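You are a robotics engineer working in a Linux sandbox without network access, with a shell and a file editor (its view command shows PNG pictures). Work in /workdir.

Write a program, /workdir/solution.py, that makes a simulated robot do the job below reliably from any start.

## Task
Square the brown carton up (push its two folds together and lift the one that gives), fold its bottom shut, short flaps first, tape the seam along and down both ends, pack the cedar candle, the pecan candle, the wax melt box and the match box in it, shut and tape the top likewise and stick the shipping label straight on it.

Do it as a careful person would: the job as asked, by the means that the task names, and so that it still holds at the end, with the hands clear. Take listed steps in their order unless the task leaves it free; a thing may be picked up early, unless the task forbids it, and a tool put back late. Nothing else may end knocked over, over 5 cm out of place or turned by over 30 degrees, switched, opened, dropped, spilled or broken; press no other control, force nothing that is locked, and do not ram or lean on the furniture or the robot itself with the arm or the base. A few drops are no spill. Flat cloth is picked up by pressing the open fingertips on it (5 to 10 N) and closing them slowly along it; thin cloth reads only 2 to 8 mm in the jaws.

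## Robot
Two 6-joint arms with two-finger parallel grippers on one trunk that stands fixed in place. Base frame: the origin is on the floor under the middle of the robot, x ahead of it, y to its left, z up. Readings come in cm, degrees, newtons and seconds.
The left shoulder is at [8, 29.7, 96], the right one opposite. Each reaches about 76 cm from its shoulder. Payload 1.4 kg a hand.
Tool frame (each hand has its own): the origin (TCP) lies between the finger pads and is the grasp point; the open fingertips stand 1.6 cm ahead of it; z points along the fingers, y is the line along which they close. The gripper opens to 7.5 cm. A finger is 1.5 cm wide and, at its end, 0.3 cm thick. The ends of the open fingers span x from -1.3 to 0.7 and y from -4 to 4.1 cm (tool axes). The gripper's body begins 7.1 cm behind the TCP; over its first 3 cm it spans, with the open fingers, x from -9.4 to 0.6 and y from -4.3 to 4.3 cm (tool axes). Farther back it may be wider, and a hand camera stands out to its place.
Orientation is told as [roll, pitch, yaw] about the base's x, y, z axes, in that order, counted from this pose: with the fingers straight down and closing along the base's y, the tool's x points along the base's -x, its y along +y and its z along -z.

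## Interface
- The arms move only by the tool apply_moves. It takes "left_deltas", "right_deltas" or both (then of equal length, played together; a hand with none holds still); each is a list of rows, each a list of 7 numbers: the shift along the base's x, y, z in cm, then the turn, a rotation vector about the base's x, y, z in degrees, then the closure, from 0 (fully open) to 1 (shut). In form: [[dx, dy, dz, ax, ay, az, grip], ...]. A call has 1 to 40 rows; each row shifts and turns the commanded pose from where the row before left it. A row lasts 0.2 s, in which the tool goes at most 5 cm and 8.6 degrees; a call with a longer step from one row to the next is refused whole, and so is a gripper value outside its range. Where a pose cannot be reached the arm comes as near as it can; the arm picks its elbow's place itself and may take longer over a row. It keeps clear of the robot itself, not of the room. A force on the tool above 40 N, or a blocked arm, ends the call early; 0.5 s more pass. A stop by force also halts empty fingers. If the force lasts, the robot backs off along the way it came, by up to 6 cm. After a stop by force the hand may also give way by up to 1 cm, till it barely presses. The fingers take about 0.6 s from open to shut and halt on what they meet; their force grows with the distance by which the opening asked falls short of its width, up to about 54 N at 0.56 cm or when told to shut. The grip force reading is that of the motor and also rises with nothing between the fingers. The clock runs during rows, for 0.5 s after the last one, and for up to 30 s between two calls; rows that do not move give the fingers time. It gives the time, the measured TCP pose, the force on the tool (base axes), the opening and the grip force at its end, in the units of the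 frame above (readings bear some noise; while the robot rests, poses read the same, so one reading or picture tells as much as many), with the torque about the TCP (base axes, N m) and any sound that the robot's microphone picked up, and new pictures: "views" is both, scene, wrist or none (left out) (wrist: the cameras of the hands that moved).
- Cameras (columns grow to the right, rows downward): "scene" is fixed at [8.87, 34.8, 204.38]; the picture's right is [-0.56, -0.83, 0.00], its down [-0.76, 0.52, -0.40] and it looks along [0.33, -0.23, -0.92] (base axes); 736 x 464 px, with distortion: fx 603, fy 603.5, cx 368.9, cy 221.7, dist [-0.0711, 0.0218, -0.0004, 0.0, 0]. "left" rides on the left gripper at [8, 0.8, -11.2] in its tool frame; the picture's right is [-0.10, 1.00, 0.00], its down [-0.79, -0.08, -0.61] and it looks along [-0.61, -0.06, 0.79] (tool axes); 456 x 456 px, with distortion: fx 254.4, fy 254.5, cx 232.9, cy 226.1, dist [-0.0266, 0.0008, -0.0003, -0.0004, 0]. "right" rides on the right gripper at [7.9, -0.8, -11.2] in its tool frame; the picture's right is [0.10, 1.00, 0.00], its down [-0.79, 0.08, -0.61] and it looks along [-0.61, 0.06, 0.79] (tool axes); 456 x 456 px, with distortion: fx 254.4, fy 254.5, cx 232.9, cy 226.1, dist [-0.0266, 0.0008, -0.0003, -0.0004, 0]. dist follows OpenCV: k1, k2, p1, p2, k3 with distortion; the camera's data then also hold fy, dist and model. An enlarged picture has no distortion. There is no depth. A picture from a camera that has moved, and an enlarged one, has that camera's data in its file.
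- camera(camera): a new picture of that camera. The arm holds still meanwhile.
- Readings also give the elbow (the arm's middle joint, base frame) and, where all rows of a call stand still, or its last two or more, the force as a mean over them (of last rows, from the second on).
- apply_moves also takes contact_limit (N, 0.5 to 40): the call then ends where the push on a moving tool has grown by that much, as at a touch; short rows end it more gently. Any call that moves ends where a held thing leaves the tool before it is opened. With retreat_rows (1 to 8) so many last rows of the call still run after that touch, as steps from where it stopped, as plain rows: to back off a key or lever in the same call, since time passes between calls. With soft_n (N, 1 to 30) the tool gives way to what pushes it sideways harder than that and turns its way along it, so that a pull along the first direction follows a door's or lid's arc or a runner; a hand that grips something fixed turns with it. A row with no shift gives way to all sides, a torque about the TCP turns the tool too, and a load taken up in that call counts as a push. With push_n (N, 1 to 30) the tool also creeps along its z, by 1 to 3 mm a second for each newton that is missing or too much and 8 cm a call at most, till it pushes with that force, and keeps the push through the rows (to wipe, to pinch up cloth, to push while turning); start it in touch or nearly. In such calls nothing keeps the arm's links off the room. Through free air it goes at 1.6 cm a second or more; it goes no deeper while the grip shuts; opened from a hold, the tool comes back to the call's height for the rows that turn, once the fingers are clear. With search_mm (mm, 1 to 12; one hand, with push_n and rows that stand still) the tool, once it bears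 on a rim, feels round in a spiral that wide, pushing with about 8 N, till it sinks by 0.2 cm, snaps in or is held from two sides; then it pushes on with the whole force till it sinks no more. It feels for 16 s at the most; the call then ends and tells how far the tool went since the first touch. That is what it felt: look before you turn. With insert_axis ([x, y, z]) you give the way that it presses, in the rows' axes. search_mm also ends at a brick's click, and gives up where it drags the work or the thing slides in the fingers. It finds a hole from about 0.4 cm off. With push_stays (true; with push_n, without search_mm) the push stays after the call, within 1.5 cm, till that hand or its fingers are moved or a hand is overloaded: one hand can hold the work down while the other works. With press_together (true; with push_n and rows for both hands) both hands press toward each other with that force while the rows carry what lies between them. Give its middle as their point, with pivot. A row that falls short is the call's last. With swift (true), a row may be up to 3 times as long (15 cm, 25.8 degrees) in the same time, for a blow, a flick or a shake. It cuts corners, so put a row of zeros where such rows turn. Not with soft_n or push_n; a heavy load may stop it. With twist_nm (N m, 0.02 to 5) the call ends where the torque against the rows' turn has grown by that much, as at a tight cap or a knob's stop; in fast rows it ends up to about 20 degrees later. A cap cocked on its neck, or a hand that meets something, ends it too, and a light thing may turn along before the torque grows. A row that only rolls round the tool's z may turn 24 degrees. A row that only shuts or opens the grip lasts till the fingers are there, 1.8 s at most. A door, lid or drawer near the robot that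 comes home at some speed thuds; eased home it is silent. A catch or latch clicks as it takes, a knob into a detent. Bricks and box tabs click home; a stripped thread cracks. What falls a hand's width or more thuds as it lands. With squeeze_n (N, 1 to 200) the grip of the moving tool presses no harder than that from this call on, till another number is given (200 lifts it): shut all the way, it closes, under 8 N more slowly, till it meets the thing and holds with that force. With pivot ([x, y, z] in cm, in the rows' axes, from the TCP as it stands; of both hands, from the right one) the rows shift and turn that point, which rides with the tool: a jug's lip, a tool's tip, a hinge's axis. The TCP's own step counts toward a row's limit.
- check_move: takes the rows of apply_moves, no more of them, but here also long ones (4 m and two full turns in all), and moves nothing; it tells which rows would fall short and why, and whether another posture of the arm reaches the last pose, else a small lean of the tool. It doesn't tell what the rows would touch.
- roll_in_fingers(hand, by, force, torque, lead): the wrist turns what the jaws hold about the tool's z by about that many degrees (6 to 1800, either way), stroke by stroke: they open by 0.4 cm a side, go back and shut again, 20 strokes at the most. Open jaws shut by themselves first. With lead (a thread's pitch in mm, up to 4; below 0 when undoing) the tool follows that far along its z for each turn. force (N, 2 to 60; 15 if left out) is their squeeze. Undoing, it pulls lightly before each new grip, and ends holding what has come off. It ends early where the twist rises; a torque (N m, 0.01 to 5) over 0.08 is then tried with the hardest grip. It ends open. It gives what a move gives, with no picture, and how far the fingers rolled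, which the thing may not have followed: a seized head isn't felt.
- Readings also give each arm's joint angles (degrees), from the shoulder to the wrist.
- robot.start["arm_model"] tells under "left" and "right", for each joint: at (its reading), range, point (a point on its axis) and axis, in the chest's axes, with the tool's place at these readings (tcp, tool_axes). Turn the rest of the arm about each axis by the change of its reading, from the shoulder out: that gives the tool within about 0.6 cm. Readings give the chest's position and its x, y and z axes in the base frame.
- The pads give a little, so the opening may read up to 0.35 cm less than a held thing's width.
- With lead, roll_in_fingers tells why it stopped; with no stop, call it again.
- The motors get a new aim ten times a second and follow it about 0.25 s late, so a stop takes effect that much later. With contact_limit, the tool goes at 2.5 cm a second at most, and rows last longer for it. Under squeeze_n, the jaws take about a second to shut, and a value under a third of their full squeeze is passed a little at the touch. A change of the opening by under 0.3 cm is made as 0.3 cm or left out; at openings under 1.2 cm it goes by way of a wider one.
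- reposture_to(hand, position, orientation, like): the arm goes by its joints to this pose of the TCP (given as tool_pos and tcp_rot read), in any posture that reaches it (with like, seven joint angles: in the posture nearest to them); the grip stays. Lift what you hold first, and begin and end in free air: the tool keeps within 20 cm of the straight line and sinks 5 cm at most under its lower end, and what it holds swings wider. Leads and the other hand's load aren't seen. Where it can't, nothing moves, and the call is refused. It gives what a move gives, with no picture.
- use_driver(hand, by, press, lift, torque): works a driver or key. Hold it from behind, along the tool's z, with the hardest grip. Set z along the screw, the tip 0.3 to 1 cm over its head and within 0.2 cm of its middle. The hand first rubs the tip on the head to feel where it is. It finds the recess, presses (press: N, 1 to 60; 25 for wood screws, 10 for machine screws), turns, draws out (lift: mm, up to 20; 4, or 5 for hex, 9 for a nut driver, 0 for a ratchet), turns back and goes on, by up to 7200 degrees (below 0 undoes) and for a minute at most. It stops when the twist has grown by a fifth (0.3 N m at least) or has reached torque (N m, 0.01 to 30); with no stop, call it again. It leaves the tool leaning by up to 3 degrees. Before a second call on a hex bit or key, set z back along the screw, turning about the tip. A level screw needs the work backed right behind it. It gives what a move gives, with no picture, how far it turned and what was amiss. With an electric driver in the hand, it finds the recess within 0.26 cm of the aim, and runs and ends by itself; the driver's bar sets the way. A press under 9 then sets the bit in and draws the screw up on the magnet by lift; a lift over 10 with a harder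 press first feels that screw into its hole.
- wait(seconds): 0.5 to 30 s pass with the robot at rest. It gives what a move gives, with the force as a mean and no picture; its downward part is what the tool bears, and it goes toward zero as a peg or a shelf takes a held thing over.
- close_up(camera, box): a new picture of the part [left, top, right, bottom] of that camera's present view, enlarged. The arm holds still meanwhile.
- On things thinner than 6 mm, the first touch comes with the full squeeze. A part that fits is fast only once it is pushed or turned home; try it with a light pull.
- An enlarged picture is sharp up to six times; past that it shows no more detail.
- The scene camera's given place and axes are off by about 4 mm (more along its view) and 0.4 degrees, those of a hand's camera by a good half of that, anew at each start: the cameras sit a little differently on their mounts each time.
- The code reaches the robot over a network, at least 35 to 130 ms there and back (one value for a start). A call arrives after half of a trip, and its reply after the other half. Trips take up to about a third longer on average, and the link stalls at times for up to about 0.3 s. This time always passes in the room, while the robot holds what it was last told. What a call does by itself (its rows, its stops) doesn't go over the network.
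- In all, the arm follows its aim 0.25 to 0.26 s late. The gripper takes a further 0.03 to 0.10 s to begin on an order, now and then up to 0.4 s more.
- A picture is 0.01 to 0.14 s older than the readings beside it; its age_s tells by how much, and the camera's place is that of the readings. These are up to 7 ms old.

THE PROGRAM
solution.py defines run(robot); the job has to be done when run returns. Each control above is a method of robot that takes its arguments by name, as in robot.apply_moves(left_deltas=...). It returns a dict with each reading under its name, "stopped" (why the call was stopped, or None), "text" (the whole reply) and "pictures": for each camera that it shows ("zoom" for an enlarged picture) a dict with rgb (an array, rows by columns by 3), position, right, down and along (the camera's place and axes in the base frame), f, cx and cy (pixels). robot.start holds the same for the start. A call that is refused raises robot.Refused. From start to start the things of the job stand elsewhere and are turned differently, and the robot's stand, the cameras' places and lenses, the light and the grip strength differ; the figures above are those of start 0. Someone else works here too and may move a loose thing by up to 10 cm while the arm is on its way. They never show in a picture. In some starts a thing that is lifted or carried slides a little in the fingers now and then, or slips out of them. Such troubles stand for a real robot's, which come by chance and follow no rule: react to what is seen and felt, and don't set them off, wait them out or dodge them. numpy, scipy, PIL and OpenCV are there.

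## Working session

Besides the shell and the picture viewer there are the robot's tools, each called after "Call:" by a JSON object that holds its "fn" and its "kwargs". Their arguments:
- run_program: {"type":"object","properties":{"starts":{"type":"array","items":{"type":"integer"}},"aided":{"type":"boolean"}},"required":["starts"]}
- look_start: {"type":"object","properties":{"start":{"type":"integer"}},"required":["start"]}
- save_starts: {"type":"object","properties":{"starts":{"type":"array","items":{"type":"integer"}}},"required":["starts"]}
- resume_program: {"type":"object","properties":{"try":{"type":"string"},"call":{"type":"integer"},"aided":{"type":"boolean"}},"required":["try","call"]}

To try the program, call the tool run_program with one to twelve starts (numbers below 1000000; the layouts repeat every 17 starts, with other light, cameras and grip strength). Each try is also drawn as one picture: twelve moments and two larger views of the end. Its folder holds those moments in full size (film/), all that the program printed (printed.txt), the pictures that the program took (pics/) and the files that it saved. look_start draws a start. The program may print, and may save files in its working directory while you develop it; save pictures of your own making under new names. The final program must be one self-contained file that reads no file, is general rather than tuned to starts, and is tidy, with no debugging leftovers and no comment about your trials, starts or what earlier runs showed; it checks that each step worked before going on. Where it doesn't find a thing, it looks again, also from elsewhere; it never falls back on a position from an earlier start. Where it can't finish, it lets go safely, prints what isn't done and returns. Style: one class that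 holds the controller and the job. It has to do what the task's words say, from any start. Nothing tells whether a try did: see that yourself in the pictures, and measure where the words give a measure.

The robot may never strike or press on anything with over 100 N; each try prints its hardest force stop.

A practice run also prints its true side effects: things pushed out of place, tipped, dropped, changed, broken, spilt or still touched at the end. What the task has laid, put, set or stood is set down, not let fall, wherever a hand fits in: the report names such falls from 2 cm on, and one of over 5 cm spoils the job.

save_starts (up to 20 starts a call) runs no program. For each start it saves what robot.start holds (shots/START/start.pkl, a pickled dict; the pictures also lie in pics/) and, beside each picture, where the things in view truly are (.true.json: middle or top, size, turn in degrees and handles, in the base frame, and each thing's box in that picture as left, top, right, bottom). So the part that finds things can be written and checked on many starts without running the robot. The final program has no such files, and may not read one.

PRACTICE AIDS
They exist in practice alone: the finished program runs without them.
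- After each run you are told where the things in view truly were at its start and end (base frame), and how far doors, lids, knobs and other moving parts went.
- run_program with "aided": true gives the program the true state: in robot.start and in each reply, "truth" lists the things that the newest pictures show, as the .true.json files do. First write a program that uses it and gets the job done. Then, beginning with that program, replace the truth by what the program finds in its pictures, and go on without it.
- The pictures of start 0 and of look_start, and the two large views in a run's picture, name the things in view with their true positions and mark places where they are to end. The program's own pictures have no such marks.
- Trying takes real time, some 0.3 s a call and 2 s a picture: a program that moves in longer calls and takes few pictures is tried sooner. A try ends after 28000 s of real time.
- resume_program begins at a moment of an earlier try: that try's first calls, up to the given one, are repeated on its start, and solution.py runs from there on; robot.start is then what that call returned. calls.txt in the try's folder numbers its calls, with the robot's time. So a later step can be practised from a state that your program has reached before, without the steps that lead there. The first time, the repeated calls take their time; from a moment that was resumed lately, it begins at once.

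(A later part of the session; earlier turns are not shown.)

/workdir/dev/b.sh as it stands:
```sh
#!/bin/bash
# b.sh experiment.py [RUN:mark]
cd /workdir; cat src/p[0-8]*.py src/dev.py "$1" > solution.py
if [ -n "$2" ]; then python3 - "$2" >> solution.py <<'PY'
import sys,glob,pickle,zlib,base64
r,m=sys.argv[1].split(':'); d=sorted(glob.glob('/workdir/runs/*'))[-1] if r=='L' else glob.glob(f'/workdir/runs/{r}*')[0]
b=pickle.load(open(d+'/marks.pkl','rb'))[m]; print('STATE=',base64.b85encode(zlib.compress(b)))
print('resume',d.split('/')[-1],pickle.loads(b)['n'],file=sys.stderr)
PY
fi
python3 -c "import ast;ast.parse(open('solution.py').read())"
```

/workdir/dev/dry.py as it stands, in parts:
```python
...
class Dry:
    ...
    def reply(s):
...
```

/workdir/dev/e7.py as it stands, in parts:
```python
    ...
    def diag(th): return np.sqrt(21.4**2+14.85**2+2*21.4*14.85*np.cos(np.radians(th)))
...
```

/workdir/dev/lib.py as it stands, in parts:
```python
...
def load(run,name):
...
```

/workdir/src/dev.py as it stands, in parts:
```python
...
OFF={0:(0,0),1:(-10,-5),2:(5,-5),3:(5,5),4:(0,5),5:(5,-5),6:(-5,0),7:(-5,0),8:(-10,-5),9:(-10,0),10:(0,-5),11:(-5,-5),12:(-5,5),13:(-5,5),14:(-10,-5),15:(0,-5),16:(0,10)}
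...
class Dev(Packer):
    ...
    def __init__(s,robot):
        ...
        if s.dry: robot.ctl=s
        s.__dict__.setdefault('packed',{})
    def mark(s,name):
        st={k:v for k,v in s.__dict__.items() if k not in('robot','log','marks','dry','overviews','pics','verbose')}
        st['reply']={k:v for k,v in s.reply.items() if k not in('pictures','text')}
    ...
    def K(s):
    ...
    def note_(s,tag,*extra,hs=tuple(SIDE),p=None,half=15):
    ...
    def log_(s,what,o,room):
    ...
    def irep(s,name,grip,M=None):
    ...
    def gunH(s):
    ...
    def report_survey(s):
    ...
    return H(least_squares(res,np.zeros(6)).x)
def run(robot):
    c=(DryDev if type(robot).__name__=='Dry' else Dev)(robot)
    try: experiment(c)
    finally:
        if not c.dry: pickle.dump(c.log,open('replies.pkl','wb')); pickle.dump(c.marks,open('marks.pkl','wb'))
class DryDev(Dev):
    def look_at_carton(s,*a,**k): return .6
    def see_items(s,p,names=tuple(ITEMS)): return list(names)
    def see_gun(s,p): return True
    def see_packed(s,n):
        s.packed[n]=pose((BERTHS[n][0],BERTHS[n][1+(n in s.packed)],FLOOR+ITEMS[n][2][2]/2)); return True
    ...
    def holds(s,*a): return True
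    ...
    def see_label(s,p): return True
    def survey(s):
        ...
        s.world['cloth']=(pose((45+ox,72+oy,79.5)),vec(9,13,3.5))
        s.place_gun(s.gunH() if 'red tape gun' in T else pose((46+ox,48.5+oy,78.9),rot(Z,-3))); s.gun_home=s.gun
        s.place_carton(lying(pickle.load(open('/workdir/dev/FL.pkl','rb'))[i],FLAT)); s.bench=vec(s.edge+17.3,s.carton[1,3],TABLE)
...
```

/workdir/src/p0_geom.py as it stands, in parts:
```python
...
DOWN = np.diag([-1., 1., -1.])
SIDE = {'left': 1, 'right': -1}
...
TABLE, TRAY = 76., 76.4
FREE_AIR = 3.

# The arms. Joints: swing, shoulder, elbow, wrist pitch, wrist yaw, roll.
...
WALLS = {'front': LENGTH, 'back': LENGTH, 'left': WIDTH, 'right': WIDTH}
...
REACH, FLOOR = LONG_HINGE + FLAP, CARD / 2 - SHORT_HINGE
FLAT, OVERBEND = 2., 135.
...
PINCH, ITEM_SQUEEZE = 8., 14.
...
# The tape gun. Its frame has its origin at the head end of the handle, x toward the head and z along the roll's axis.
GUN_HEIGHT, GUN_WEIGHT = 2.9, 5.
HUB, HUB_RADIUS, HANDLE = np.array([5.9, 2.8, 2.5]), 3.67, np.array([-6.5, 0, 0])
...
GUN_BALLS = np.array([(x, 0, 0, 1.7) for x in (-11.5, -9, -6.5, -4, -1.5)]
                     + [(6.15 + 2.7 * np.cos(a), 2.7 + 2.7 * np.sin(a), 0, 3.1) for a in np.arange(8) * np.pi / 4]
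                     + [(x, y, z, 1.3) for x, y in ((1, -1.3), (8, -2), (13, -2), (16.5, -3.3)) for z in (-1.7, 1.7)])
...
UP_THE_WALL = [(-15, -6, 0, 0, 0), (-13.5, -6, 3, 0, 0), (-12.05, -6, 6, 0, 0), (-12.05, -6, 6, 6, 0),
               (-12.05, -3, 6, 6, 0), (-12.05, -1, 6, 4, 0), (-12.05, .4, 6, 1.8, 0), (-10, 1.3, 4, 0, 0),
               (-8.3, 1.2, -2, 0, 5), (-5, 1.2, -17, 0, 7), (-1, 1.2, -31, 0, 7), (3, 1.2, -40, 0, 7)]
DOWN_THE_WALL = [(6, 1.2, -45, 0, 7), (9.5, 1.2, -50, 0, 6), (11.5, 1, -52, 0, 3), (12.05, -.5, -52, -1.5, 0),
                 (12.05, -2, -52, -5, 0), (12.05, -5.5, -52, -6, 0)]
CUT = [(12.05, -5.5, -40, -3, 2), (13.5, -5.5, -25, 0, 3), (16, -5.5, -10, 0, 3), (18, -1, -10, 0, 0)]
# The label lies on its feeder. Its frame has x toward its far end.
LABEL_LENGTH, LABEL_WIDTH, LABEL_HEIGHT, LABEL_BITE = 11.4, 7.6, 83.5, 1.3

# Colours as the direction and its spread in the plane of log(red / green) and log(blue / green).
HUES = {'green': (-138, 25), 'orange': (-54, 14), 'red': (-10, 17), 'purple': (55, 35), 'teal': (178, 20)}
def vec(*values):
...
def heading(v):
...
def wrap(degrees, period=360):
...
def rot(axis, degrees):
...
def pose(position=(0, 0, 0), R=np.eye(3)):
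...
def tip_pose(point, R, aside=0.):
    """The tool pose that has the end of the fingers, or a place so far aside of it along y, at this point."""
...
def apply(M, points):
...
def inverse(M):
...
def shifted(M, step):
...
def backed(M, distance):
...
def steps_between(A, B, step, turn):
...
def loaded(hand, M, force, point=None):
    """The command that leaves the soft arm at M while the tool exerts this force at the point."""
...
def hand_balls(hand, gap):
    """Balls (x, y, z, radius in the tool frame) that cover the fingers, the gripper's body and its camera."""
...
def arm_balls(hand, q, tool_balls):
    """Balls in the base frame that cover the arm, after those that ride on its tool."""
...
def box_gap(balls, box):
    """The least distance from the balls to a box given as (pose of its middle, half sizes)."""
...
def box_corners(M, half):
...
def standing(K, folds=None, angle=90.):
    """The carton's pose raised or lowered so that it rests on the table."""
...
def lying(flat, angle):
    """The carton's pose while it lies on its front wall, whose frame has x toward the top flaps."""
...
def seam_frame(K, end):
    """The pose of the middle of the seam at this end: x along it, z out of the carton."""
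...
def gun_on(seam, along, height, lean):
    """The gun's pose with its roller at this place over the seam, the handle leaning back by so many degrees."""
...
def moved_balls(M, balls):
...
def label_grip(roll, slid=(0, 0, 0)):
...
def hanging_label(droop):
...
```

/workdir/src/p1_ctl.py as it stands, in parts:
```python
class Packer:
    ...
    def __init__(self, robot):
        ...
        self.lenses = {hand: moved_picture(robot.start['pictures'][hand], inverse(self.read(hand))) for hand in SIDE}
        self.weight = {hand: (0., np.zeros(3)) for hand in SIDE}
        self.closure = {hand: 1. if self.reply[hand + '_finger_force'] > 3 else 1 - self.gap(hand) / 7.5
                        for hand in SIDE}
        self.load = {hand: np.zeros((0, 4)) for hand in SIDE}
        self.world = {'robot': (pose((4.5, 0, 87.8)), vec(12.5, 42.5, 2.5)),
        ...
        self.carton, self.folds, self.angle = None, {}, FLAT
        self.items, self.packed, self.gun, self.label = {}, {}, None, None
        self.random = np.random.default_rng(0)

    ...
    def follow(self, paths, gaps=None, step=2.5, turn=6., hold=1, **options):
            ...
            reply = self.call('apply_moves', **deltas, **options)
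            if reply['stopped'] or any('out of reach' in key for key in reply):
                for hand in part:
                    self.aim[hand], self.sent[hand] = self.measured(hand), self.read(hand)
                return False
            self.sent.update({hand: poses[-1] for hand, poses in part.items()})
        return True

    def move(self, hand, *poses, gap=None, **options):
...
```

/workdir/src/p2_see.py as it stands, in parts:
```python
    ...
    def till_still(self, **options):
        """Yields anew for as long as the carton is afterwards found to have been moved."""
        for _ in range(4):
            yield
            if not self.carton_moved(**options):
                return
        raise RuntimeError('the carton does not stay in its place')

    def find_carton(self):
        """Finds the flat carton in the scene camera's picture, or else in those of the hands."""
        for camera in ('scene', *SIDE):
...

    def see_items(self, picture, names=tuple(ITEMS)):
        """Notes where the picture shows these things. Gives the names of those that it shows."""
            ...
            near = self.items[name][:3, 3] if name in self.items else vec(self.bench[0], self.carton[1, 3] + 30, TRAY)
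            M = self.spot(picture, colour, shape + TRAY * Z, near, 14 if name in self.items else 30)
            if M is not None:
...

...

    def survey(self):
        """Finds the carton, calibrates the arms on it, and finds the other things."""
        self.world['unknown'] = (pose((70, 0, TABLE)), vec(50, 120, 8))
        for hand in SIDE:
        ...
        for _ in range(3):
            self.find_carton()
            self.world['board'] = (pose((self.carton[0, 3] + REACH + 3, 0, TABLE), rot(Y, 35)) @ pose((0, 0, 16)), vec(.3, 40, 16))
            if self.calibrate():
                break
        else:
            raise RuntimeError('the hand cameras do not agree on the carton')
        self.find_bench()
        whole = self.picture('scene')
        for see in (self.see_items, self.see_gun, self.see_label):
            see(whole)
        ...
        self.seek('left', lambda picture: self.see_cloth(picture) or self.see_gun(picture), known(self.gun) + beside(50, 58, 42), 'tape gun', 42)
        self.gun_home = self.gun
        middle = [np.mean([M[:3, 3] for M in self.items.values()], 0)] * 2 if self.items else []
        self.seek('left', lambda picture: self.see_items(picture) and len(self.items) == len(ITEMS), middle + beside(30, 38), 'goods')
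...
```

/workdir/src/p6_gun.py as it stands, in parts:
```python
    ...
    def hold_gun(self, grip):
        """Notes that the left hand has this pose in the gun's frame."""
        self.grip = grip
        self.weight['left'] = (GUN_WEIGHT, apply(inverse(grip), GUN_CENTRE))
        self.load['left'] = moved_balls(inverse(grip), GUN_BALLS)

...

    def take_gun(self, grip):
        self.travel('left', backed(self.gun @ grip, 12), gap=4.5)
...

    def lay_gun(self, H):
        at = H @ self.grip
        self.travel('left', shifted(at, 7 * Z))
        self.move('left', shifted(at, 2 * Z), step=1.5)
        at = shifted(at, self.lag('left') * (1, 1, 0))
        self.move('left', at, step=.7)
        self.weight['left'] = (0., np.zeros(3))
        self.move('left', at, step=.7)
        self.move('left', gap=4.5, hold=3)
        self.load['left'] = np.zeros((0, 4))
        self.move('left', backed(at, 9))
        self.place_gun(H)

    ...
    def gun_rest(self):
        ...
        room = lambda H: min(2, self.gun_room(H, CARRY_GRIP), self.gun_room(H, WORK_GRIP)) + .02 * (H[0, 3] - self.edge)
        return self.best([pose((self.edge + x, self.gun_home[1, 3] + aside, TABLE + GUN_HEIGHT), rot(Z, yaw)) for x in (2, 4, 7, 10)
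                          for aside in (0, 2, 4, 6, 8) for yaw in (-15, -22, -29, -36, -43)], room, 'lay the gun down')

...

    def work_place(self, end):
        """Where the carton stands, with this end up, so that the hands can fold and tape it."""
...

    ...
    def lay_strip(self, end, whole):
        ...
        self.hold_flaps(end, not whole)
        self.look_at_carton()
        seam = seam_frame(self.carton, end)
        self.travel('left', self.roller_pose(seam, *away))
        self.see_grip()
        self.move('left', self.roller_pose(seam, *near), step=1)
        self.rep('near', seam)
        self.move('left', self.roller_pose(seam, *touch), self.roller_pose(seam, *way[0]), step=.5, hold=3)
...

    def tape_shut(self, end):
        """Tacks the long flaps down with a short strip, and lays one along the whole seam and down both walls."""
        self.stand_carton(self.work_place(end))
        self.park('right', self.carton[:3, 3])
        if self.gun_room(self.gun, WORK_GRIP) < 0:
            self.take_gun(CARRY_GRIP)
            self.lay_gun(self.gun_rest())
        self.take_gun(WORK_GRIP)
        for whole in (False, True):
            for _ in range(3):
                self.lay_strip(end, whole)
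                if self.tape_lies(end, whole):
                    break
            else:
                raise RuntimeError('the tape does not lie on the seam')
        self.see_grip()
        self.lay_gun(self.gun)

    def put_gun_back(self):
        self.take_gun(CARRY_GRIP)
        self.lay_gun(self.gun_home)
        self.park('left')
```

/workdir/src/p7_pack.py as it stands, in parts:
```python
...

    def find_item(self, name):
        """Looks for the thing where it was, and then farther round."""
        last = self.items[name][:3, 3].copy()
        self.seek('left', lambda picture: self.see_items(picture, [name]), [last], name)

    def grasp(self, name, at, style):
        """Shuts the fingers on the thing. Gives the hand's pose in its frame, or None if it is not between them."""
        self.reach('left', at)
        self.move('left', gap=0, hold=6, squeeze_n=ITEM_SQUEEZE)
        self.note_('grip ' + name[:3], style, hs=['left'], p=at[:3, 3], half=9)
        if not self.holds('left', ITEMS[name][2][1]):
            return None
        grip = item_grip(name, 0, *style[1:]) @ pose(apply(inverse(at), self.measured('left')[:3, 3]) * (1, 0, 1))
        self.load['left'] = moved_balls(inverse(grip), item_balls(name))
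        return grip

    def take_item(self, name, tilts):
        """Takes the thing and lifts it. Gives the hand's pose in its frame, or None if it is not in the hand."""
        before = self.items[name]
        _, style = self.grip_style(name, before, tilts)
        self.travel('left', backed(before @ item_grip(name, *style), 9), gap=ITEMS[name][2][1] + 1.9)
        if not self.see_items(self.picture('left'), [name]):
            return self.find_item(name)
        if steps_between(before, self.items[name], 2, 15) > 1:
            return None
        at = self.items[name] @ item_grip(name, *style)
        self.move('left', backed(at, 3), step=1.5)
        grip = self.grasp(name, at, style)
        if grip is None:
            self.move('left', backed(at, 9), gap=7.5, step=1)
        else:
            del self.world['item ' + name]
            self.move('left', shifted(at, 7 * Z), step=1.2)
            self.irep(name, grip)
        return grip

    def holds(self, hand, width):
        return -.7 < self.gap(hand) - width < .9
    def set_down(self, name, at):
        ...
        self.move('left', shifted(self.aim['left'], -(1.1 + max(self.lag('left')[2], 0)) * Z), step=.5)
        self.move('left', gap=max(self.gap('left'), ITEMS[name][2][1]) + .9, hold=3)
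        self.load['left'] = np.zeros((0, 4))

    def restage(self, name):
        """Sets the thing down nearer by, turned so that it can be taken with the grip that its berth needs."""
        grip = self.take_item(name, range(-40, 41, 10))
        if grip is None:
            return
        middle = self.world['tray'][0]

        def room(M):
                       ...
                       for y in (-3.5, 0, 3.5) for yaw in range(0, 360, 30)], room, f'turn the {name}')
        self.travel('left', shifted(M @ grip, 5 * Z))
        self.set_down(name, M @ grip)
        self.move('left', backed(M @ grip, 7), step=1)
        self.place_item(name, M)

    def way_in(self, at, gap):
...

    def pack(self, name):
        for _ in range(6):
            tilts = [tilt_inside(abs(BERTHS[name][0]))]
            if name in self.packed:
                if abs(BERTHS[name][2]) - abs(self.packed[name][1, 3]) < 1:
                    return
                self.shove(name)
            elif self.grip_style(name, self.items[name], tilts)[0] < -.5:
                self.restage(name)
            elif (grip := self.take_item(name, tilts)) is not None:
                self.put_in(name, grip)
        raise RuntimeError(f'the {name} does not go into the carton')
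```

View /workdir/dev/o.png

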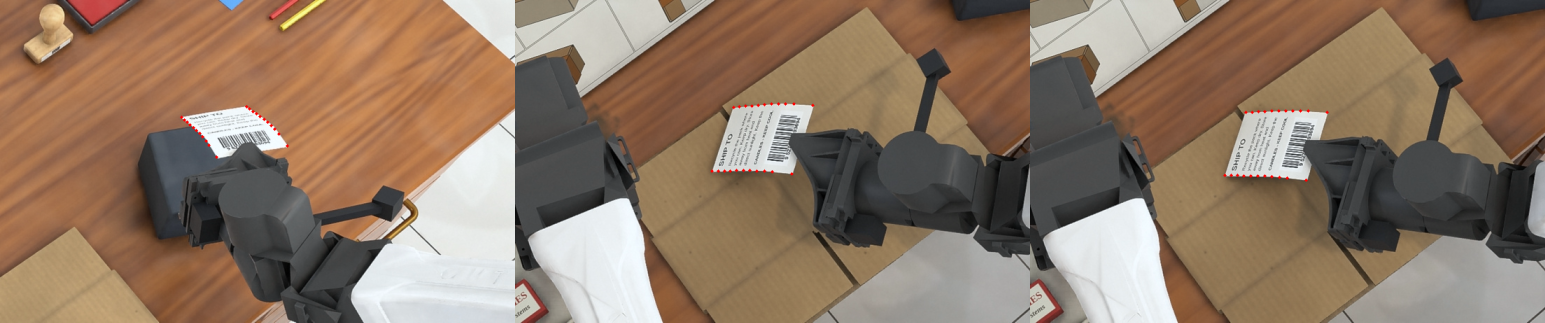

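```bash
cd /workdir && cat > src/p8_job.py <<'E'

    # ---- labelling

    def label_spot(self):
        """Where the label goes: lengthwise on the carton's top, a little beside the seam."""
        return seam_frame(self.carton, 1) @ pose((0, LABEL_ASIDE, .1))

    def take_label(self):
        """Pinches the end of the label that juts out of the feeder, and lifts it off."""
        def pinch(style, along=0., up=0.):
            return label_end(self.label @ pose((along, 0, up)), style[0]) @ label_grip(style[1])

        def room(style):
            taking = self.room('right', [pinch(style, -5), pinch(style), pinch(style, 3, 13)], 3, ('arm', 'feeder'))
            laying = self.room('right', [label_end(self.label_spot(), LABEL_DIP, a) @ label_grip(style[1]) for a in (60, 5)], 0, ('arm', 'carton'))
            return min(1.5, taking, laying) - .03 * style[0] - .1 * style[1]

        style, before = self.best(list(itertools.product(range(25, 46, 5), (1, -1))), room, 'take the label'), self.label
        self.travel('right', pinch(style, -5), gap=3)
        if not self.see_label(self.picture('scene', box_corners(before, (18, 18, 1)))):
            self.seek('right', self.see_label, [before[:3, 3]] * 2, 'label', 36)
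            self.travel('right', pinch(style, -5), gap=3)
        if steps_between(before, self.label, 1.5, 8) > 1:
            raise RuntimeError('the label has been moved')
        self.reach('right', pinch(style, -2.7))
        self.reach('right', pinch(style))
        self.move('right', gap=0, hold=4, squeeze_n=200)
        self.move('right', pinch(style, 0, 3), pinch(style, 1.5, 7), pinch(style, 3, 13), step=.8)
        self.label_roll = style[1]
        self.load['right'] = moved_balls(inverse(label_grip(style[1])), np.insert(hanging_label(LABEL_DROOP + 10), 3, 1, axis=1))

    def see_label_held(self):
        """Sees how the label hangs from the fingers. Gives the hand's pose in the frame of its pinched end."""
        M, picture = self.measured('right'), self.picture('scene', box_corners(pose(self.tip('right')), (14, 14, 6)))
        shape = lambda p: apply(M @ inverse(label_grip(self.label_roll, p[:3])), hanging_label(LABEL_DROOP + p[3]))
        fits = [fit_outline(picture, outline, shape, vec(.6, .6, 8, 8)) for outline in blobs(picture, 'white')]
        fits = [p[:3] for p, misfit in sorted(fits, key=lambda fit: fit[1]) if misfit < .2 and np.abs(p[:2]).max() < 3]
        self.log_('held', [], fits[0] if fits else [])
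        if not fits:
            self.label_roll, self.load['right'] = None, NO_LOAD
            raise RuntimeError('the label is not in the hand')
        return label_grip(self.label_roll, fits[0])

    def dabbing_pose(self, style, along, aside, height, push=0.):
        """The left hand's command for its shut fingertips over the label. Style: their roll, and their lean along and across it."""
        spot = self.label_spot()
        M = spot @ tip_pose(vec(along, aside, height), rot(Y, style[1]) @ rot(X, -style[2]) @ rot(Z, style[0]) @ DOWN)
        return loaded('left', M, -push * Z) if push else M

    def dabbing_style(self, alongs, asides):
        room = lambda style: self.room('left', [self.dabbing_pose(style, x, y, 0) for x in alongs for y in asides], 0, ['carton'])
        return self.best(list(itertools.product(range(0, 360, 45), (0, 15, 30), (0, 15, 30))),
                         lambda style: min(4, room(style)) - .02 * sum(style[1:]), 'press the label on')

    def lay_label(self):
        """Sets the label's far end on the carton, swings it down, and pins it while the right fingers slide out from under it."""
        if self.label_roll is None:
            self.stand_carton(self.work_place(1), 5)
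            self.park('left', self.carton[:3, 3])
            self.take_label()
        for _ in self.till_still():
            self.travel('right', shifted(label_end(self.label_spot(), LABEL_DIP, 45), 4 * Z) @ label_grip(self.label_roll))
        grip = self.see_label_held()
        laying = lambda raised, *step: label_end(self.label_spot() @ pose(step), LABEL_DIP, raised) @ grip
        for raised, up in (45, 2), (43, 0), (30, 0), (17, 0), (6, 0):
            self.reach('right', laying(raised, 0, 0, up), .5)
        self.label_roll, self.load['right'] = None, NO_LOAD
        try:
            style = self.dabbing_style([3.5], [0])
            self.travel('left', self.dabbing_pose(style, 3.5, 0, 2.5), gap=0)
            self.move('left', self.dabbing_pose(style, 3.5, 0, 0), self.dabbing_pose(style, 3.5, 0, 0, DAB), step=.7)
        except RuntimeError as trouble:
            print(f'The label is let go unpinned: {trouble}.')
        self.note_('pinned')
        self.move('right', shifted(self.aim['right'], .4 * Z), gap=1.5, hold=3)
        self.move('right', laying(6, -4, 0, .5), step=.4)
        self.note_('out')
        self.move('left', self.measured('left'), shifted(self.measured('left'), 3 * Z), step=1)

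    def press_label(self):
        """Dabs the label down all over, and sees that it lies flat and straight."""
        self.park('right', self.carton[:3, 3])
        style = self.dabbing_style((-5, 5), (-2.4, 2.4))
        for lane, aside in enumerate((0, 2.4, -2.4)):
            alongs = np.linspace(4.8, -4.8, 7) * (-1) ** lane
            for _ in self.till_still():
                self.travel('left', self.dabbing_pose(style, alongs[0], aside, 3), gap=0)
            dabs = [self.dabbing_pose(style, along, aside, *stage) for along in alongs
                    for stage in ((2, 0), (2, 0), (0, 0), (0, DAB), (0, DAB), (0, 0), (2, 0))]
            self.move('left', *(shifted(M, self.lag('left') * (.5, .5, 0)) for M in dabs), step=1.2)
        self.park('left', self.carton[:3, 3])
        self.carton_moved()
        spot = self.label_spot()
        M = self.spot(self.picture('scene', box_corners(spot, (14, 12, 1))), 'white', block(LABEL_LENGTH, LABEL_WIDTH, *spot[[2, 2], 3]), spot[:3, 3], 4)
        self.log_('label lies', [] if M is None else inverse(spot) @ M, 0)
        if (M is None or abs(wrap(heading(M[:, 0]) - heading(spot[:, 0]), 180)) > 6) and not self.dry:
            raise RuntimeError('the label does not lie straight on the carton')

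    # ---- the job

    def clear_hands(self):
        for hand in sorted(SIDE, key=lambda hand: -self.tip(hand)[2]):
            self.park(hand, None if self.carton is None else self.carton[:3, 3])

    def recover(self):
        """Stops pressing, puts down what the left hand holds, takes the hands away and looks at the carton."""
        self.aim = {hand: self.measured(hand) for hand in SIDE}
        self.follow({hand: [self.aim[hand]] for hand in SIDE}, step=1)
        if self.held:
            self.park('right', self.carton[:3, 3])
        if self.held in ITEMS:
            self.put_on_tray(self.held, self.items[self.held])
        elif self.held:
            self.lay_gun(self.gun)
        self.clear_hands()
        if self.carton is not None:
            self.carton_moved()

    def attempt(self, what, step, *arguments):
        """Whether the step went through."""
        try:
            step(*arguments)
        except Exception as trouble:
            self.trouble_(trouble)
            print(f'Could not {what}: {trouble}.')
            return False
        return True

    def do_job(self):
        steps = [('find the carton', self.get_bearings), ('find the other things', self.survey),
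                 ('square the carton up', self.square_up),
                 ('fold the bottom shut', self.fold_shut, -1), ('tape the bottom', self.tape_shut, -1),
                 *((f'pack the {name}', self.pack, name) for name in ITEMS),
                 ('fold the top shut', self.fold_shut, 1), ('tape the top', self.tape_shut, 1),
                 ('put the tape gun back', self.put_gun_back),
                 ('lay the label on', self.lay_label), ('press the label on', self.press_label)]
        for done, step in enumerate(steps):
            if self.skip_(done): continue
            for _ in range(ATTEMPTS):
                if self.attempt(*step):
                    break
                self.attempt('clear the hands', self.recover)
            else:
                self.attempt('put the tape gun back', self.put_gun_back)
                print('Not done:', ', '.join(what for what, *_ in steps[done:]))
                return
            self.done_(done)
        print('The carton is packed, taped and labelled.')
E
cat > /tmp/ed.py <<'E'
def sub(f,a,b,n=1):
    f='/workdir/src/'+f if '/' not in f else f
    s=open(f).read(); assert s.count(a)>=1,(f,a); assert n==0 or s.count(a)==n,(f,a,s.count(a)); open(f,'w').write(s.replace(a,b))
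def rep(f,name,new):
    """replace a whole def"""
    import re
    f='/workdir/src/'+f; s=open(f).read()
    m=re.search(r'^( *)def '+name+r'\(',s,re.M); ind=m.group(1)
    e=re.search(r'\n\n+(?= {0,%d}\S)'%len(ind),s[m.start():]); end=m.start()+e.start() if e else len(s.rstrip('\n'))
    open(f,'w').write(s[:m.start()]+new.strip('\n')+s[end:])
E
cp /tmp/ed.py dev/ed.py; python3 - <<'E'
exec(open('/workdir/dev/ed.py').read())
sub('p0_geom.py',"LABEL_LENGTH, LABEL_WIDTH, LABEL_HEIGHT, LABEL_BITE = 11.4, 7.6, 83.5, 1.3\n","LABEL_LENGTH, LABEL_WIDTH, LABEL_HEIGHT, LABEL_BITE = 11.4, 7.6, 83.5, 1.3\nLABEL_DROOP, LABEL_DIP, LABEL_ASIDE, DAB = 16., 30., 2.6, 7.\n")
sub('p0_geom.py',"FREE_AIR = 3.\n","FREE_AIR, ATTEMPTS = 3., 4\nNO_LOAD, NO_WEIGHT = np.zeros((0, 4)), (0., np.zeros(3))\n")
sub('p0_geom.py',"GUN_HEIGHT, GUN_WEIGHT = 2.9, 5.","GUN_HEIGHT, GUN_WEIGHT, HANDLE_WIDTH = 2.9, 5., 2.2")
sub('p1_ctl.py',"self.weight = {hand: (0., np.zeros(3)) for hand in SIDE}","self.weight = {hand: NO_WEIGHT for hand in SIDE}")
sub('p1_ctl.py',"self.load = {hand: np.zeros((0, 4)) for hand in SIDE}","self.load = {hand: NO_LOAD for hand in SIDE}")
sub('p1_ctl.py',"        self.items, self.packed, self.gun, self.label = {}, {}, None, None\n","""        self.items, self.packed, self.strips = {}, {}, set()
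        self.gun = self.gun_home = self.label = self.label_roll = None
        self.held = self.grip = self.lost_at = None
""")
sub('p1_ctl.py',"""            if reply['stopped'] or any('out of reach' in key for key in reply):
                for hand in part:
                    self.aim[hand], self.sent[hand] = self.measured(hand), self.read(hand)
                return False
            self.sent.update({hand: poses[-1] for hand, poses in part.items()})
        return True
""","""            short = reply['stopped'] or any('out of reach' in key for key in reply)
            for hand, poses in part.items():
                self.aim[hand], self.sent[hand] = (self.measured(hand), self.read(hand)) if short else (self.aim[hand], poses[-1])
            self.check_hold()
            if short:
                return False
        return True

    def check_hold(self):
        name = self.held
        if name and self.gap('left') < (ITEMS[name][2][1] if name in ITEMS else HANDLE_WIDTH) - 1.2 and not self.dry:
            self.let_go()
            self.lost_at = np.r_[self.tip('left')[:2], TRAY]
            raise RuntimeError(f'the {name} slipped out of the fingers')

    def let_go(self):
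        self.held, self.load['left'], self.weight['left'] = None, NO_LOAD, NO_WEIGHT
""")
# survey split
sub('p2_see.py','''    def survey(self):
        """Finds the carton, calibrates the arms on it, and finds the other things."""
        self.world['unknown']''','''    def get_bearings(self):
        """Finds the flat carton, and calibrates the arms on it."""
        self.world['unknown']''')
sub('p2_see.py','''        for _ in range(3):
            self.find_carton()
            self.world['board'] = (pose((self.carton[0, 3] + REACH + 3, 0, TABLE), rot(Y, 35)) @ pose((0, 0, 16)), vec(.3, 40, 16))
            if self.calibrate():
                break
        else:
            raise RuntimeError('the hand cameras do not agree on the carton')
        self.find_bench()
''','''        self.find_carton()
        self.world['board'] = (pose((self.carton[0, 3] + REACH + 3, 0, TABLE), rot(Y, 35)) @ pose((0, 0, 16)), vec(.3, 40, 16))
        if not self.calibrate():
            raise RuntimeError('the hand cameras do not agree on the carton')

    def survey(self):
        """Finds the things round the carton."""
        self.find_bench()
''')
sub('p2_see.py',"        self.gun_home = self.gun\n","")
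sub('p3_open.py',"""        for _ in range(4):
            self.raise_walls()
            self.look_at_carton(doubt=4, bent=10)
            if self.angle > 50:
                break
        else:
            raise RuntimeError('the carton does not open')
""","""        if self.angle < 50:
            self.raise_walls()
            self.look_at_carton(doubt=4, bent=10)
        if self.angle < 50:
            raise RuntimeError('the carton does not open')
""")
# gun
sub('p6_gun.py',"        self.grip = grip\n","        self.held, self.grip = 'tape gun', grip\n")
rep('p6_gun.py','take_gun','''
    def find_gun(self):
        """Looks for the gun where the hand lost it, where it lay, and all over the bench."""
        self.park('left', self.gun[:3, 3])
        if not self.see_gun(self.picture('scene')):
            places = [place for place in (self.lost_at, self.gun[:3, 3], self.bench + 50 * Y, self.bench + 20 * Y) if place is not None]
            self.seek('left', self.see_gun, places, 'tape gun', 42)

    def take_gun(self, grip):
        before = self.gun
        self.travel('left', backed(before @ grip, 12), gap=4.5)
        if not self.see_gun(self.picture('left')):
            self.find_gun()
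            self.travel('left', backed(self.gun @ grip, 12), gap=4.5)
        if steps_between(before, self.gun, 3, 15) > 1:
            raise RuntimeError('the tape gun has been moved')
        at = self.gun @ grip
        self.gun_home = self.gun if self.gun_home is None else self.gun_home
        self.move('left', backed(at, 4), step=1.5)
        self.move('left', shifted(at, self.lag('left')), step=1.5)
        self.move('left', gap=0, hold=3, squeeze_n=200)
        if not self.holds('left', HANDLE_WIDTH):
            self.move('left', backed(at, 9), gap=5.5, step=1)
            raise RuntimeError('the tape gun is not in the hand')
        del self.world['gun head'], self.world['gun handle']
        self.hold_gun(grip)
        self.move('left', shifted(at, 7 * Z), step=1.2)

    def fetch_gun(self, grip, other):
        """Takes the gun with this grip; where it lies wrong for that, first lays it right with the other one."""
        if 'gun head' not in self.world:
            self.find_gun()
        if self.gun_room(self.gun, grip) < min(0, self.gun_room(self.gun, other)):
            rest = self.gun_rest()
            self.take_gun(other)
            self.lay_gun(rest)
        self.take_gun(grip)
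''')
sub('p6_gun.py',"""        at = H @ self.grip
        self.travel('left', shifted(at, 7 * Z))
""","""        self.travel('left', shifted(H @ self.grip, 7 * Z))
        self.see_grip()
        at = H @ self.grip
""")
sub('p6_gun.py',"""        self.weight['left'] = (0., np.zeros(3))
        self.move('left', at, step=.7)
        self.move('left', gap=4.5, hold=3)
        self.load['left'] = np.zeros((0, 4))
""","""        self.let_go()
        self.move('left', at, step=.7)
        self.move('left', gap=4.5, hold=3)
""")
sub('p6_gun.py',"""        return self.best([pose((self.edge + x, self.gun_home[1, 3] + aside,""","""        home = self.gun if self.gun_home is None else self.gun_home
        return self.best([pose((self.edge + x, home[1, 3] + aside,""")
rep('p6_gun.py','work_place','''
    def taping_room(self, K, end):
        """How much room the left arm and the gun have on their way round the seam."""
        gun = np.vstack([hand_balls('left', HANDLE_WIDTH), moved_balls(inverse(WORK_GRIP), GUN_BALLS)])
        way = np.array([gun_on(seam_frame(K, end), *point[:3]) @ WORK_GRIP for point in UP_THE_WALL + DOWN_THE_WALL + CUT])
        q, margin = self.joints('left', way, 5)
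        balls = arm_balls('left', q, gun)
        return min(margin.min() / 5, *(box_gap(balls, box).min() for name, box in self.world.items() if not name.startswith(('carton', 'gun'))))

    def work_place(self, end):
        """Where the carton stands, with this end up, so that the hands can fold and tape it."""
        folds = {(wall, -1): 90 * (end > 0) for wall in WALLS}

        def room(K):
            pinching = [self.rooms(hand, [[self.pinch_pose(hand, K, (0, 2 * end), 32, swing, 2)] for swing in (0, 20, 40, 55)], 0,
                                   ('table', 'carton'), give=5)[0].max() for hand in SIDE]
            return (min(3, self.carton_room(K, folds), self.taping_room(K, end), *pinching)
                    - .04 * np.linalg.norm(K[:2, 3] - (45, 0)) - .06 * heading(K[:, 0]) + 2)
        return self.best([standing(pose((x, y, 0), rot(Z, yaw) @ np.diag([1., end, end])), folds) for x in range(39, 52, 2)
                          for y in range(-10, 11, 3) for yaw in (36, 41, 46)], room, 'work on the carton')
''')
sub('p6_gun.py',"""        self.look_at_carton()
        seam = seam_frame(self.carton, end)
        self.travel('left', self.roller_pose(seam, *away))
""","""        self.look_at_carton()
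        if self.taping_room(self.carton, end) < -1:
            raise RuntimeError('the carton has moved out of the gun\\'s reach')
        seam = seam_frame(self.carton, end)
        self.travel('left', self.roller_pose(seam, *away))
""")
rep('p6_gun.py','tape_shut','''
    def tape_shut(self, end):
        """Tacks the long flaps down with a short strip, and lays one along the whole seam and down both walls."""
        for whole in (False, False, True, True):
            if (end, whole) in self.strips:
                continue
            if whole and (end, False) not in self.strips:
                break
            if not self.held:
                self.stand_carton(self.work_place(end))
                self.park('right', self.carton[:3, 3])
                self.fetch_gun(WORK_GRIP, CARRY_GRIP)
            self.lay_strip(end, whole)
            if self.tape_lies(end, whole):
                self.strips.add((end, whole))
        if (end, True) not in self.strips:
            raise RuntimeError('the tape does not lie on the seam')
        if self.held:
            self.lay_gun(self.gun)
''')
rep('p6_gun.py','put_gun_back','''
    def put_gun_back(self):
        if self.gun_home is not None and ('gun head' not in self.world or steps_between(self.gun, self.gun_home, 2.5, 12) > 1):
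            self.fetch_gun(*sorted((WORK_GRIP, CARRY_GRIP), key=lambda grip: -self.gun_room(self.gun_home, grip)))
            self.lay_gun(self.gun_home)
        self.clear_hands()
''')
# pack
rep('p7_pack.py','find_item','''
    def find_item(self, name):
        """Looks for the thing in the carton, where the hand lost it, where it stood, and round the tray."""
        if self.lost_at is not None and self.search_carton(name):
            return
        last = self.items[name][:3, 3].copy()
        places = [place for place in (self.lost_at, last, last - 9 * X, last + 9 * Y, last - 9 * Y) if place is not None]
        self.seek('left', lambda picture: self.see_items(picture, [name], 60), places, name)
''')
sub('p2_see.py',"def see_items(self, picture, names=tuple(ITEMS)):","def see_items(self, picture, names=tuple(ITEMS), radius=14):")
sub('p2_see.py',"near, 14 if name in self.items else 30)","near, radius if name in self.items else 30)")
rep('p7_pack.py','grasp','''
    def grasp(self, name, at, style):
        """Shuts the fingers on the thing. False if it is not between them."""
        self.reach('left', at)
        self.move('left', gap=0, hold=6, squeeze_n=ITEM_SQUEEZE)
        self.note_('grip ' + name[:3], style, hs=['left'], p=at[:3, 3], half=9)
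        if not self.holds('left', ITEMS[name][2][1]):
            return False
        self.held, self.grip = name, item_grip(name, 0, *style[1:]) @ pose(apply(inverse(at), self.measured('left')[:3, 3]) * (1, 0, 1))
        self.load['left'] = moved_balls(inverse(self.grip), item_balls(name))
        del self.world['item ' + name]
        return True
''')
rep('p7_pack.py','take_item','''
    def take_item(self, name, tilts):
        """Takes the thing and lifts it. False if it is not in the hand."""
        before = self.items[name]
        _, style = self.grip_style(name, before, tilts)
        self.travel('left', backed(before @ item_grip(name, *style), 9), gap=ITEMS[name][2][1] + 1.9)
        if not self.see_items(self.picture('left'), [name]):
            self.find_item(name)
            if steps_between(before, self.items[name], 2, 15) == 1:
                self.travel('left', backed(self.items[name] @ item_grip(name, *style), 9))
        if steps_between(before, self.items[name], 2, 15) > 1:
            return False
        at = self.items[name] @ item_grip(name, *style)
        self.move('left', backed(at, 3), step=1.5)
        if not self.grasp(name, at, style):
            self.move('left', backed(at, 9), gap=7.5, step=1)
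            return False
        self.move('left', shifted(at, 7 * Z), step=1.2)
        self.irep(name, self.grip)
        return True
''')
sub('p7_pack.py',"""        self.move('left', gap=max(self.gap('left'), ITEMS[name][2][1]) + .9, hold=3)
        self.load['left'] = np.zeros((0, 4))
""","""        self.let_go()
        self.move('left', gap=max(self.gap('left'), ITEMS[name][2][1]) + .9, hold=3)

    def put_on_tray(self, name, M):
        self.travel('left', shifted(M @ self.grip, 5 * Z))
        self.set_down(name, M @ self.grip)
        self.move('left', backed(M @ self.grip, 7), step=1)
        self.place_item(name, M)
""")
sub('p7_pack.py',"""        grip = self.take_item(name, range(-40, 41, 10))
        if grip is None:
            return
        middle = self.world['tray'][0]
""","""        if not self.take_item(name, range(-40, 41, 10)):
            return
        middle, grip = self.world['tray'][0], self.grip
""")
sub('p7_pack.py',"""        self.travel('left', shifted(M @ grip, 5 * Z))
        self.set_down(name, M @ grip)
        self.move('left', backed(M @ grip, 7), step=1)
        self.place_item(name, M)
""","""        self.put_on_tray(name, M)
""")
rep('p7_pack.py','put_in','''
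    def put_in(self, name):
        """Lowers the thing that the hand holds onto the carton's floor, and takes the hand out again."""
        at = self.enter(berth(name, self.grip), ITEMS[name][2][1])
        self.irep(name, self.grip)
        self.set_down(name, at)
        self.irep(name, self.grip)
        self.packed[name] = pose((*BERTHS[name][:2], FLOOR + ITEMS[name][2][2] / 2))
        self.leave(at, name)
''')
rep('p7_pack.py','pack','''
    def pack(self, name):
        """Stands the carton with its open top up, sets the thing into it, and makes room for the next."""
        self.stand_carton(self.packing_place(), 5 if self.packed else 2.5)
        self.park('right', self.carton[:3, 3])
        tilts = [tilt_inside(abs(BERTHS[name][0]))]
        for _ in range(6):
            if name in self.packed:
                if abs(BERTHS[name][2]) - abs(self.packed[name][1, 3]) < 1:
                    return
                self.shove(name)
            elif 'item ' + name not in self.world:
                self.find_item(name)
            elif self.grip_style(name, self.items[name], tilts)[0] < -.5:
                self.restage(name)
            elif self.take_item(name, tilts):
                self.put_in(name)
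        raise RuntimeError(f'the {name} does not go into the carton')
''')
# dev
sub('dev.py',"        s.__dict__.setdefault('packed',{})\n","""        s.__dict__.setdefault('upto',0); s.brief=[]; s.t0=time.time(); s.stop=99; s.troubles=0
    def skip_(s,k): return k<s.upto or k>=s.stop
    def done_(s,k):
        s.upto=k+1; s.mark(f's{k+1}'); s.brief.append(f"s{k+1}={s.n}/{s.reply['t']:.0f}")
        if k==1 and s.T and not s.dry: s.report_survey()
        s.dump()
    def trouble_(s,e):
        import traceback; s.troubles+=1; s.brief.append(f'[#{s.n} {type(e).__name__[:3]} {e}]')
        print(); print(''.join(traceback.format_tb(e.__traceback__)[-5:]) if type(e) is not RuntimeError else '>'.join(f.name for f in traceback.extract_tb(e.__traceback__)))
        s.mark(f'e{s.troubles}')
        if s.troubles>=s.patience: raise KeyboardInterrupt
    patience=4
    def dump(s):
        if not s.dry: pickle.dump(s.log,open('replies.pkl','wb')); pickle.dump(s.marks,open('marks.pkl','wb'))
""")
sub('dev.py',"'overviews','pics','verbose')}","'overviews','pics','verbose','patience')}")
rep('dev.py','run','''
def run(robot):
    import contextlib
    c=(DryDev if type(robot).__name__=='Dry' else Dev)(robot)
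    try:
        with (contextlib.redirect_stdout(open('log.txt','w',buffering=1)) if globals().get('QUIET') and not c.dry else contextlib.nullcontext()): experiment(c)
    except KeyboardInterrupt: pass
    finally:
        c.dump(); print(*c.brief,f'real {time.time()-c.t0:.0f}')
''')
sub('dev.py',"    def see_items(s,p,names=tuple(ITEMS)): return list(names)","    def see_items(s,p,names=tuple(ITEMS),r=0): return list(names)\n    def get_bearings(s): pass\n    def see_label_held(s): return label_grip(s.label_roll)")
sub('dev.py',"; s.gun_home=s.gun","")
E
cat > dev/full.py <<'E'
QUIET=True
def experiment(c):
    c.do_job()
E
dev/b.sh dev/full.py; time dev/d.sh 5 600 4
```

```text
    with contextlib.redirect_stdout(sys.stdout if '-v' in sys.argv else io.StringIO()): ns['run'](d)
                                                                                        ~~~~~~~~~^^^
  File "<string>", line 2311, in run
NameError: name 'DryDev' is not definedTraceback (most recent call last):
  File "<stdin>", line 312, in <module>
  File "<string>", line 3, in sub
AssertionError: ('/workdir/src/dev.py', '    def see_items(s,p,names=tuple(ITEMS)): return list(names)')

real	0m1.128s
user	0m1.072s
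sys	0m0.149s
```

```bash
cd /workdir && cat >> src/dev.py <<'E'
class DryDev(Dev):
    def look_at_carton(s,*a,**k): return .6
    def see_items(s,p,names=tuple(ITEMS),r=0): return list(names)
    def get_bearings(s): pass
    def see_label_held(s): return label_grip(s.label_roll)
    def see_gun(s,p): return True
    def see_packed(s,n):
        s.packed[n]=pose((BERTHS[n][0],BERTHS[n][1+(n in s.packed)],FLOOR+ITEMS[n][2][2]/2)); return True
    def see_grip(s): pass
    def tape_lies(s,*a): super().tape_lies(*a); return True
    def gripped(s,*a): return True
    def holds(s,*a): return True
    def crease(s,f): super().crease(f); s.place_carton(s.carton,{f:92})
    def bend_over(s,f): super().bend_over(f); s.place_carton(s.carton,angle=90)
    def see_label(s,p): return True
    def survey(s):
        i=s.robot.layout; ox,oy=OFF[i]; T=pickle.load(open(f'/workdir/dev/T{i}.pkl','rb')); s.T.update(T)
        s.world['table']=(pose((80+ox,0,56)),vec(50,120,20)); s.edge=30+ox
        s.world['board']=(pose((64.5+ox+9.2,7+oy,89.1),rot(Y,35)),vec(.3,22,16))
        l=T['shipping label']; s.label=pose(l['centre'],rot(Z,l['yaw']+90)); s.world['feeder']=(s.label@pose((1.4,0,-3.75)),vec(7.2,6,3.75))
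        for n in ITEMS: s.items[n]=pose(T[n]['centre'],rot(Z,T[n]['yaw'])); s.world['item '+n]=(s.items[n],ITEMS[n][2]/2)
        s.world['tray']=(pose((*np.mean([M[:2,3] for M in s.items.values()],0),76.6),s.items['wax melt box'][:3,:3]),vec(9.5,8.5,.6))
        s.world['cloth']=(pose((45+ox,72+oy,79.5)),vec(9,13,3.5))
        s.place_gun(s.gunH() if 'red tape gun' in T else pose((46+ox,48.5+oy,78.9),rot(Z,-3)))
        s.place_carton(lying(pickle.load(open('/workdir/dev/FL.pkl','rb'))[i],FLAT)); s.bench=vec(s.edge+17.3,s.carton[1,3],TABLE)
        for h in SIDE: s.park(h)
E
dev/b.sh dev/full.py; time python3 dev/dry.py 5 -v > /tmp/d5.txt 2>&1; grep -v '^#' /tmp/d5.txt | cut -c1-420 | head -40
```

```text
@s1=0 t0 
@s2=2 t0 <reach the folds: [-2 0] 2.1> <open the carton: [43.0 -3.2 76.0]0 2.4> 
@s3=19 t0 <work on the carton: [47.0 -1.0 88.4]41 2.5> <pinch: [32 60 60 40 60 -30] 2.0 2.0> <fold left left: [-4 150 5 20 0] 0.6 0.6> <crease left: [1 35 0 180] -0.2 -124.7> <fold right right: [0 0 5 12 0] 0.4 1.1> <crease right: [-4 0 12 0] -0.1 1.2> <fold front left: [0 0 5 12 0] 1.1 0.4> <fold back right: [-6 300 5 5 0] -1.4 0.1> 
@s4=90 t0 <work on the carton: [47.0 -1.0 88.4]41 2.5> <lay the gun down: [37.0 48.0 78.9]-43 1.6> <hold: [4] 4.0> <hold: [4] 4.0> <: [] 1.0 -1.5> <: [] 1.0 -1.5> <: [] 1.0 -1.3> <tape: [] 0.0> <hold: [32] 2.4> <hold: [32] 2.4> <: [] 1.0 -2.3> <: [] 1.0 -4.1> <: [] 1.0 -4.2> <: [] 1.0 -2.0> <: [] 1.0 -1.4> <: [] 1.0 -1.2> <tape: [] 0.0> 
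@s5=175 t0 <work on the carton: [45.0 -10.0 81.3]36 2.4> <pack the carton: [45.0 -6.0 81.3]50 1.6> <turn the carton over: [46.0 -3.5 83.6]45 6.0> <pinch: [32 60 60 40 -30 60] 2.0 2.0> <pinch: [32 45 60 32 -30 60] 1.6 2.0> <in: [] 0.7 1.7 1.8 1.8> <in: [] 0.9 1.6 1.8 1.8> <in: [] 0.3 1.3 1.3 1.4> 
@s6=219 t0 <work on the carton: [45.0 -10.0 81.3]36 2.4> <pack the carton: [45.0 -6.0 81.3]50 1.6> <in: [] 0.4 1.8 2.1 2.1> <in: [] 0.4 1.8 2.0 2.1> <in: [] 0.3 1.4 1.7 1.7> 
@s7=234 t0 <work on the carton: [45.0 -10.0 81.3]36 2.4> <pack the carton: [45.0 -6.0 81.3]50 1.6> <in: [] 0.9 1.5 1.6 1.5> <in: [] 0.9 1.6 1.5 1.6> <in: [] 0.5 1.1 1.1 1.4> 
@s8=250 t0 <work on the carton: [45.0 -10.0 81.3]36 2.4> <pack the carton: [45.0 -6.0 81.3]50 1.6> <in: [] 0.1 1.3 1.6 1.6> <in: [] 0.3 1.5 1.5 1.5> <in: [] 0.2 1.1 1.1 1.3> 
@s9=265 t0 <work on the carton: [45.0 -1.0 81.3]36 2.8> <pinch: [32 60 60 40 0 0] 2.0 2.0> <fold left left: [-4 150 5 20 0] 0.6 0.6> <crease left: [4 7 -25 180] 0.7 -84.6> <fold right right: [0 0 5 12 0] 0.5 1.1> <crease right: [-4 0 0 0] 0.9 1.3> <fold front right: [0 330 10 20 0] 0.2 0.3> <fold back right: [6 60 5 5 0] 0.1 0.1> 
@s10=338 t0 <work on the carton: [45.0 -1.0 81.3]36 2.8> <hold: [4] 4.0> <hold: [4] 4.0> <: [] 1.0 -1.4> <: [] 1.0 -1.5> <: [] 1.0 -1.3> <tape: [] 0.0> <hold: [8] 2.4> <hold: [8] 2.4> <: [] 1.0 -2.2> <: [] 1.0 -4.5> <: [] 1.0 -4.2> <: [] 1.0 -1.9> <: [] 1.0 -1.4> <: [] 1.0 -1.2> <tape: [] 0.0> 
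@s11=409 t0 
@s12=423 t0 <work on the carton: [45.0 -1.0 81.3]36 2.8> <take the label: [25 -1] 0.8> <press the label on: [315 0 15] 3.7> 
@s13=442 t0 <press the label on: [315 0 15] 3.7> <label lies: [] 0.0> 
@s14=462 t0 The carton is packed, taped and labelled.
s1=0/0 s2=2/0 s3=19/0 s4=90/0 s5=175/0 s6=219/0 s7=234/0 s8=250/0 s9=265/0 s10=338/0 s11=409/0 s12=423/0 s13=442/0 s14=462/0 real 121
6:r:carton back=-0.3 r:carton right=-0.3 l:table=-1.4 r:table=-1.3 | 7:l:table=-4.0 r:table=-1.6 r:carton back=-0.0 r:carton right=-0.3 | 8:l:table=-3.8 r:table=-1.5 r:carton back=-0.3 r:carton right=-0.5 | 9:l:table=-2.8 r:table=-0.9 r:carton back=-0.5 r:carton right=-0.4 l:carton front=-0.5 l:carton front -1=-0.4 l:carton left=-0.5 l:carton left -1=-0.5 | 10:l:carton left -1=-0.5 l:carton front -1=-0.4 l:table=-0.8
real	2m2.179s
user	1m54.721s
sys	0m7.563s
```

```bash
cd /workdir && python3 - <<'E'
exec(open('/workdir/dev/ed.py').read())
sub('p7_pack.py',"        self.stand_carton(self.packing_place(), 5 if self.packed else 2.5)\n","        self.packing = self.packing_place() if self.packing is None else self.packing\n        self.stand_carton(self.packing, 5 if self.packed else 2.5)\n")
sub('p1_ctl.py',"self.gun = self.gun_home = self.label","self.packing = self.gun = self.gun_home = self.label")
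sub('p7_pack.py',"        if self.lost_at is not None and self.search_carton(name):","        if 'item ' + name not in self.world and self.search_carton(name):")
E
cat > dev/part.py <<'E'
QUIET=True
def experiment(c):
    c.stop=3; c.patience=2; c.do_job()
E
dev/b.sh dev/part.py
```

```text
(no output)
```

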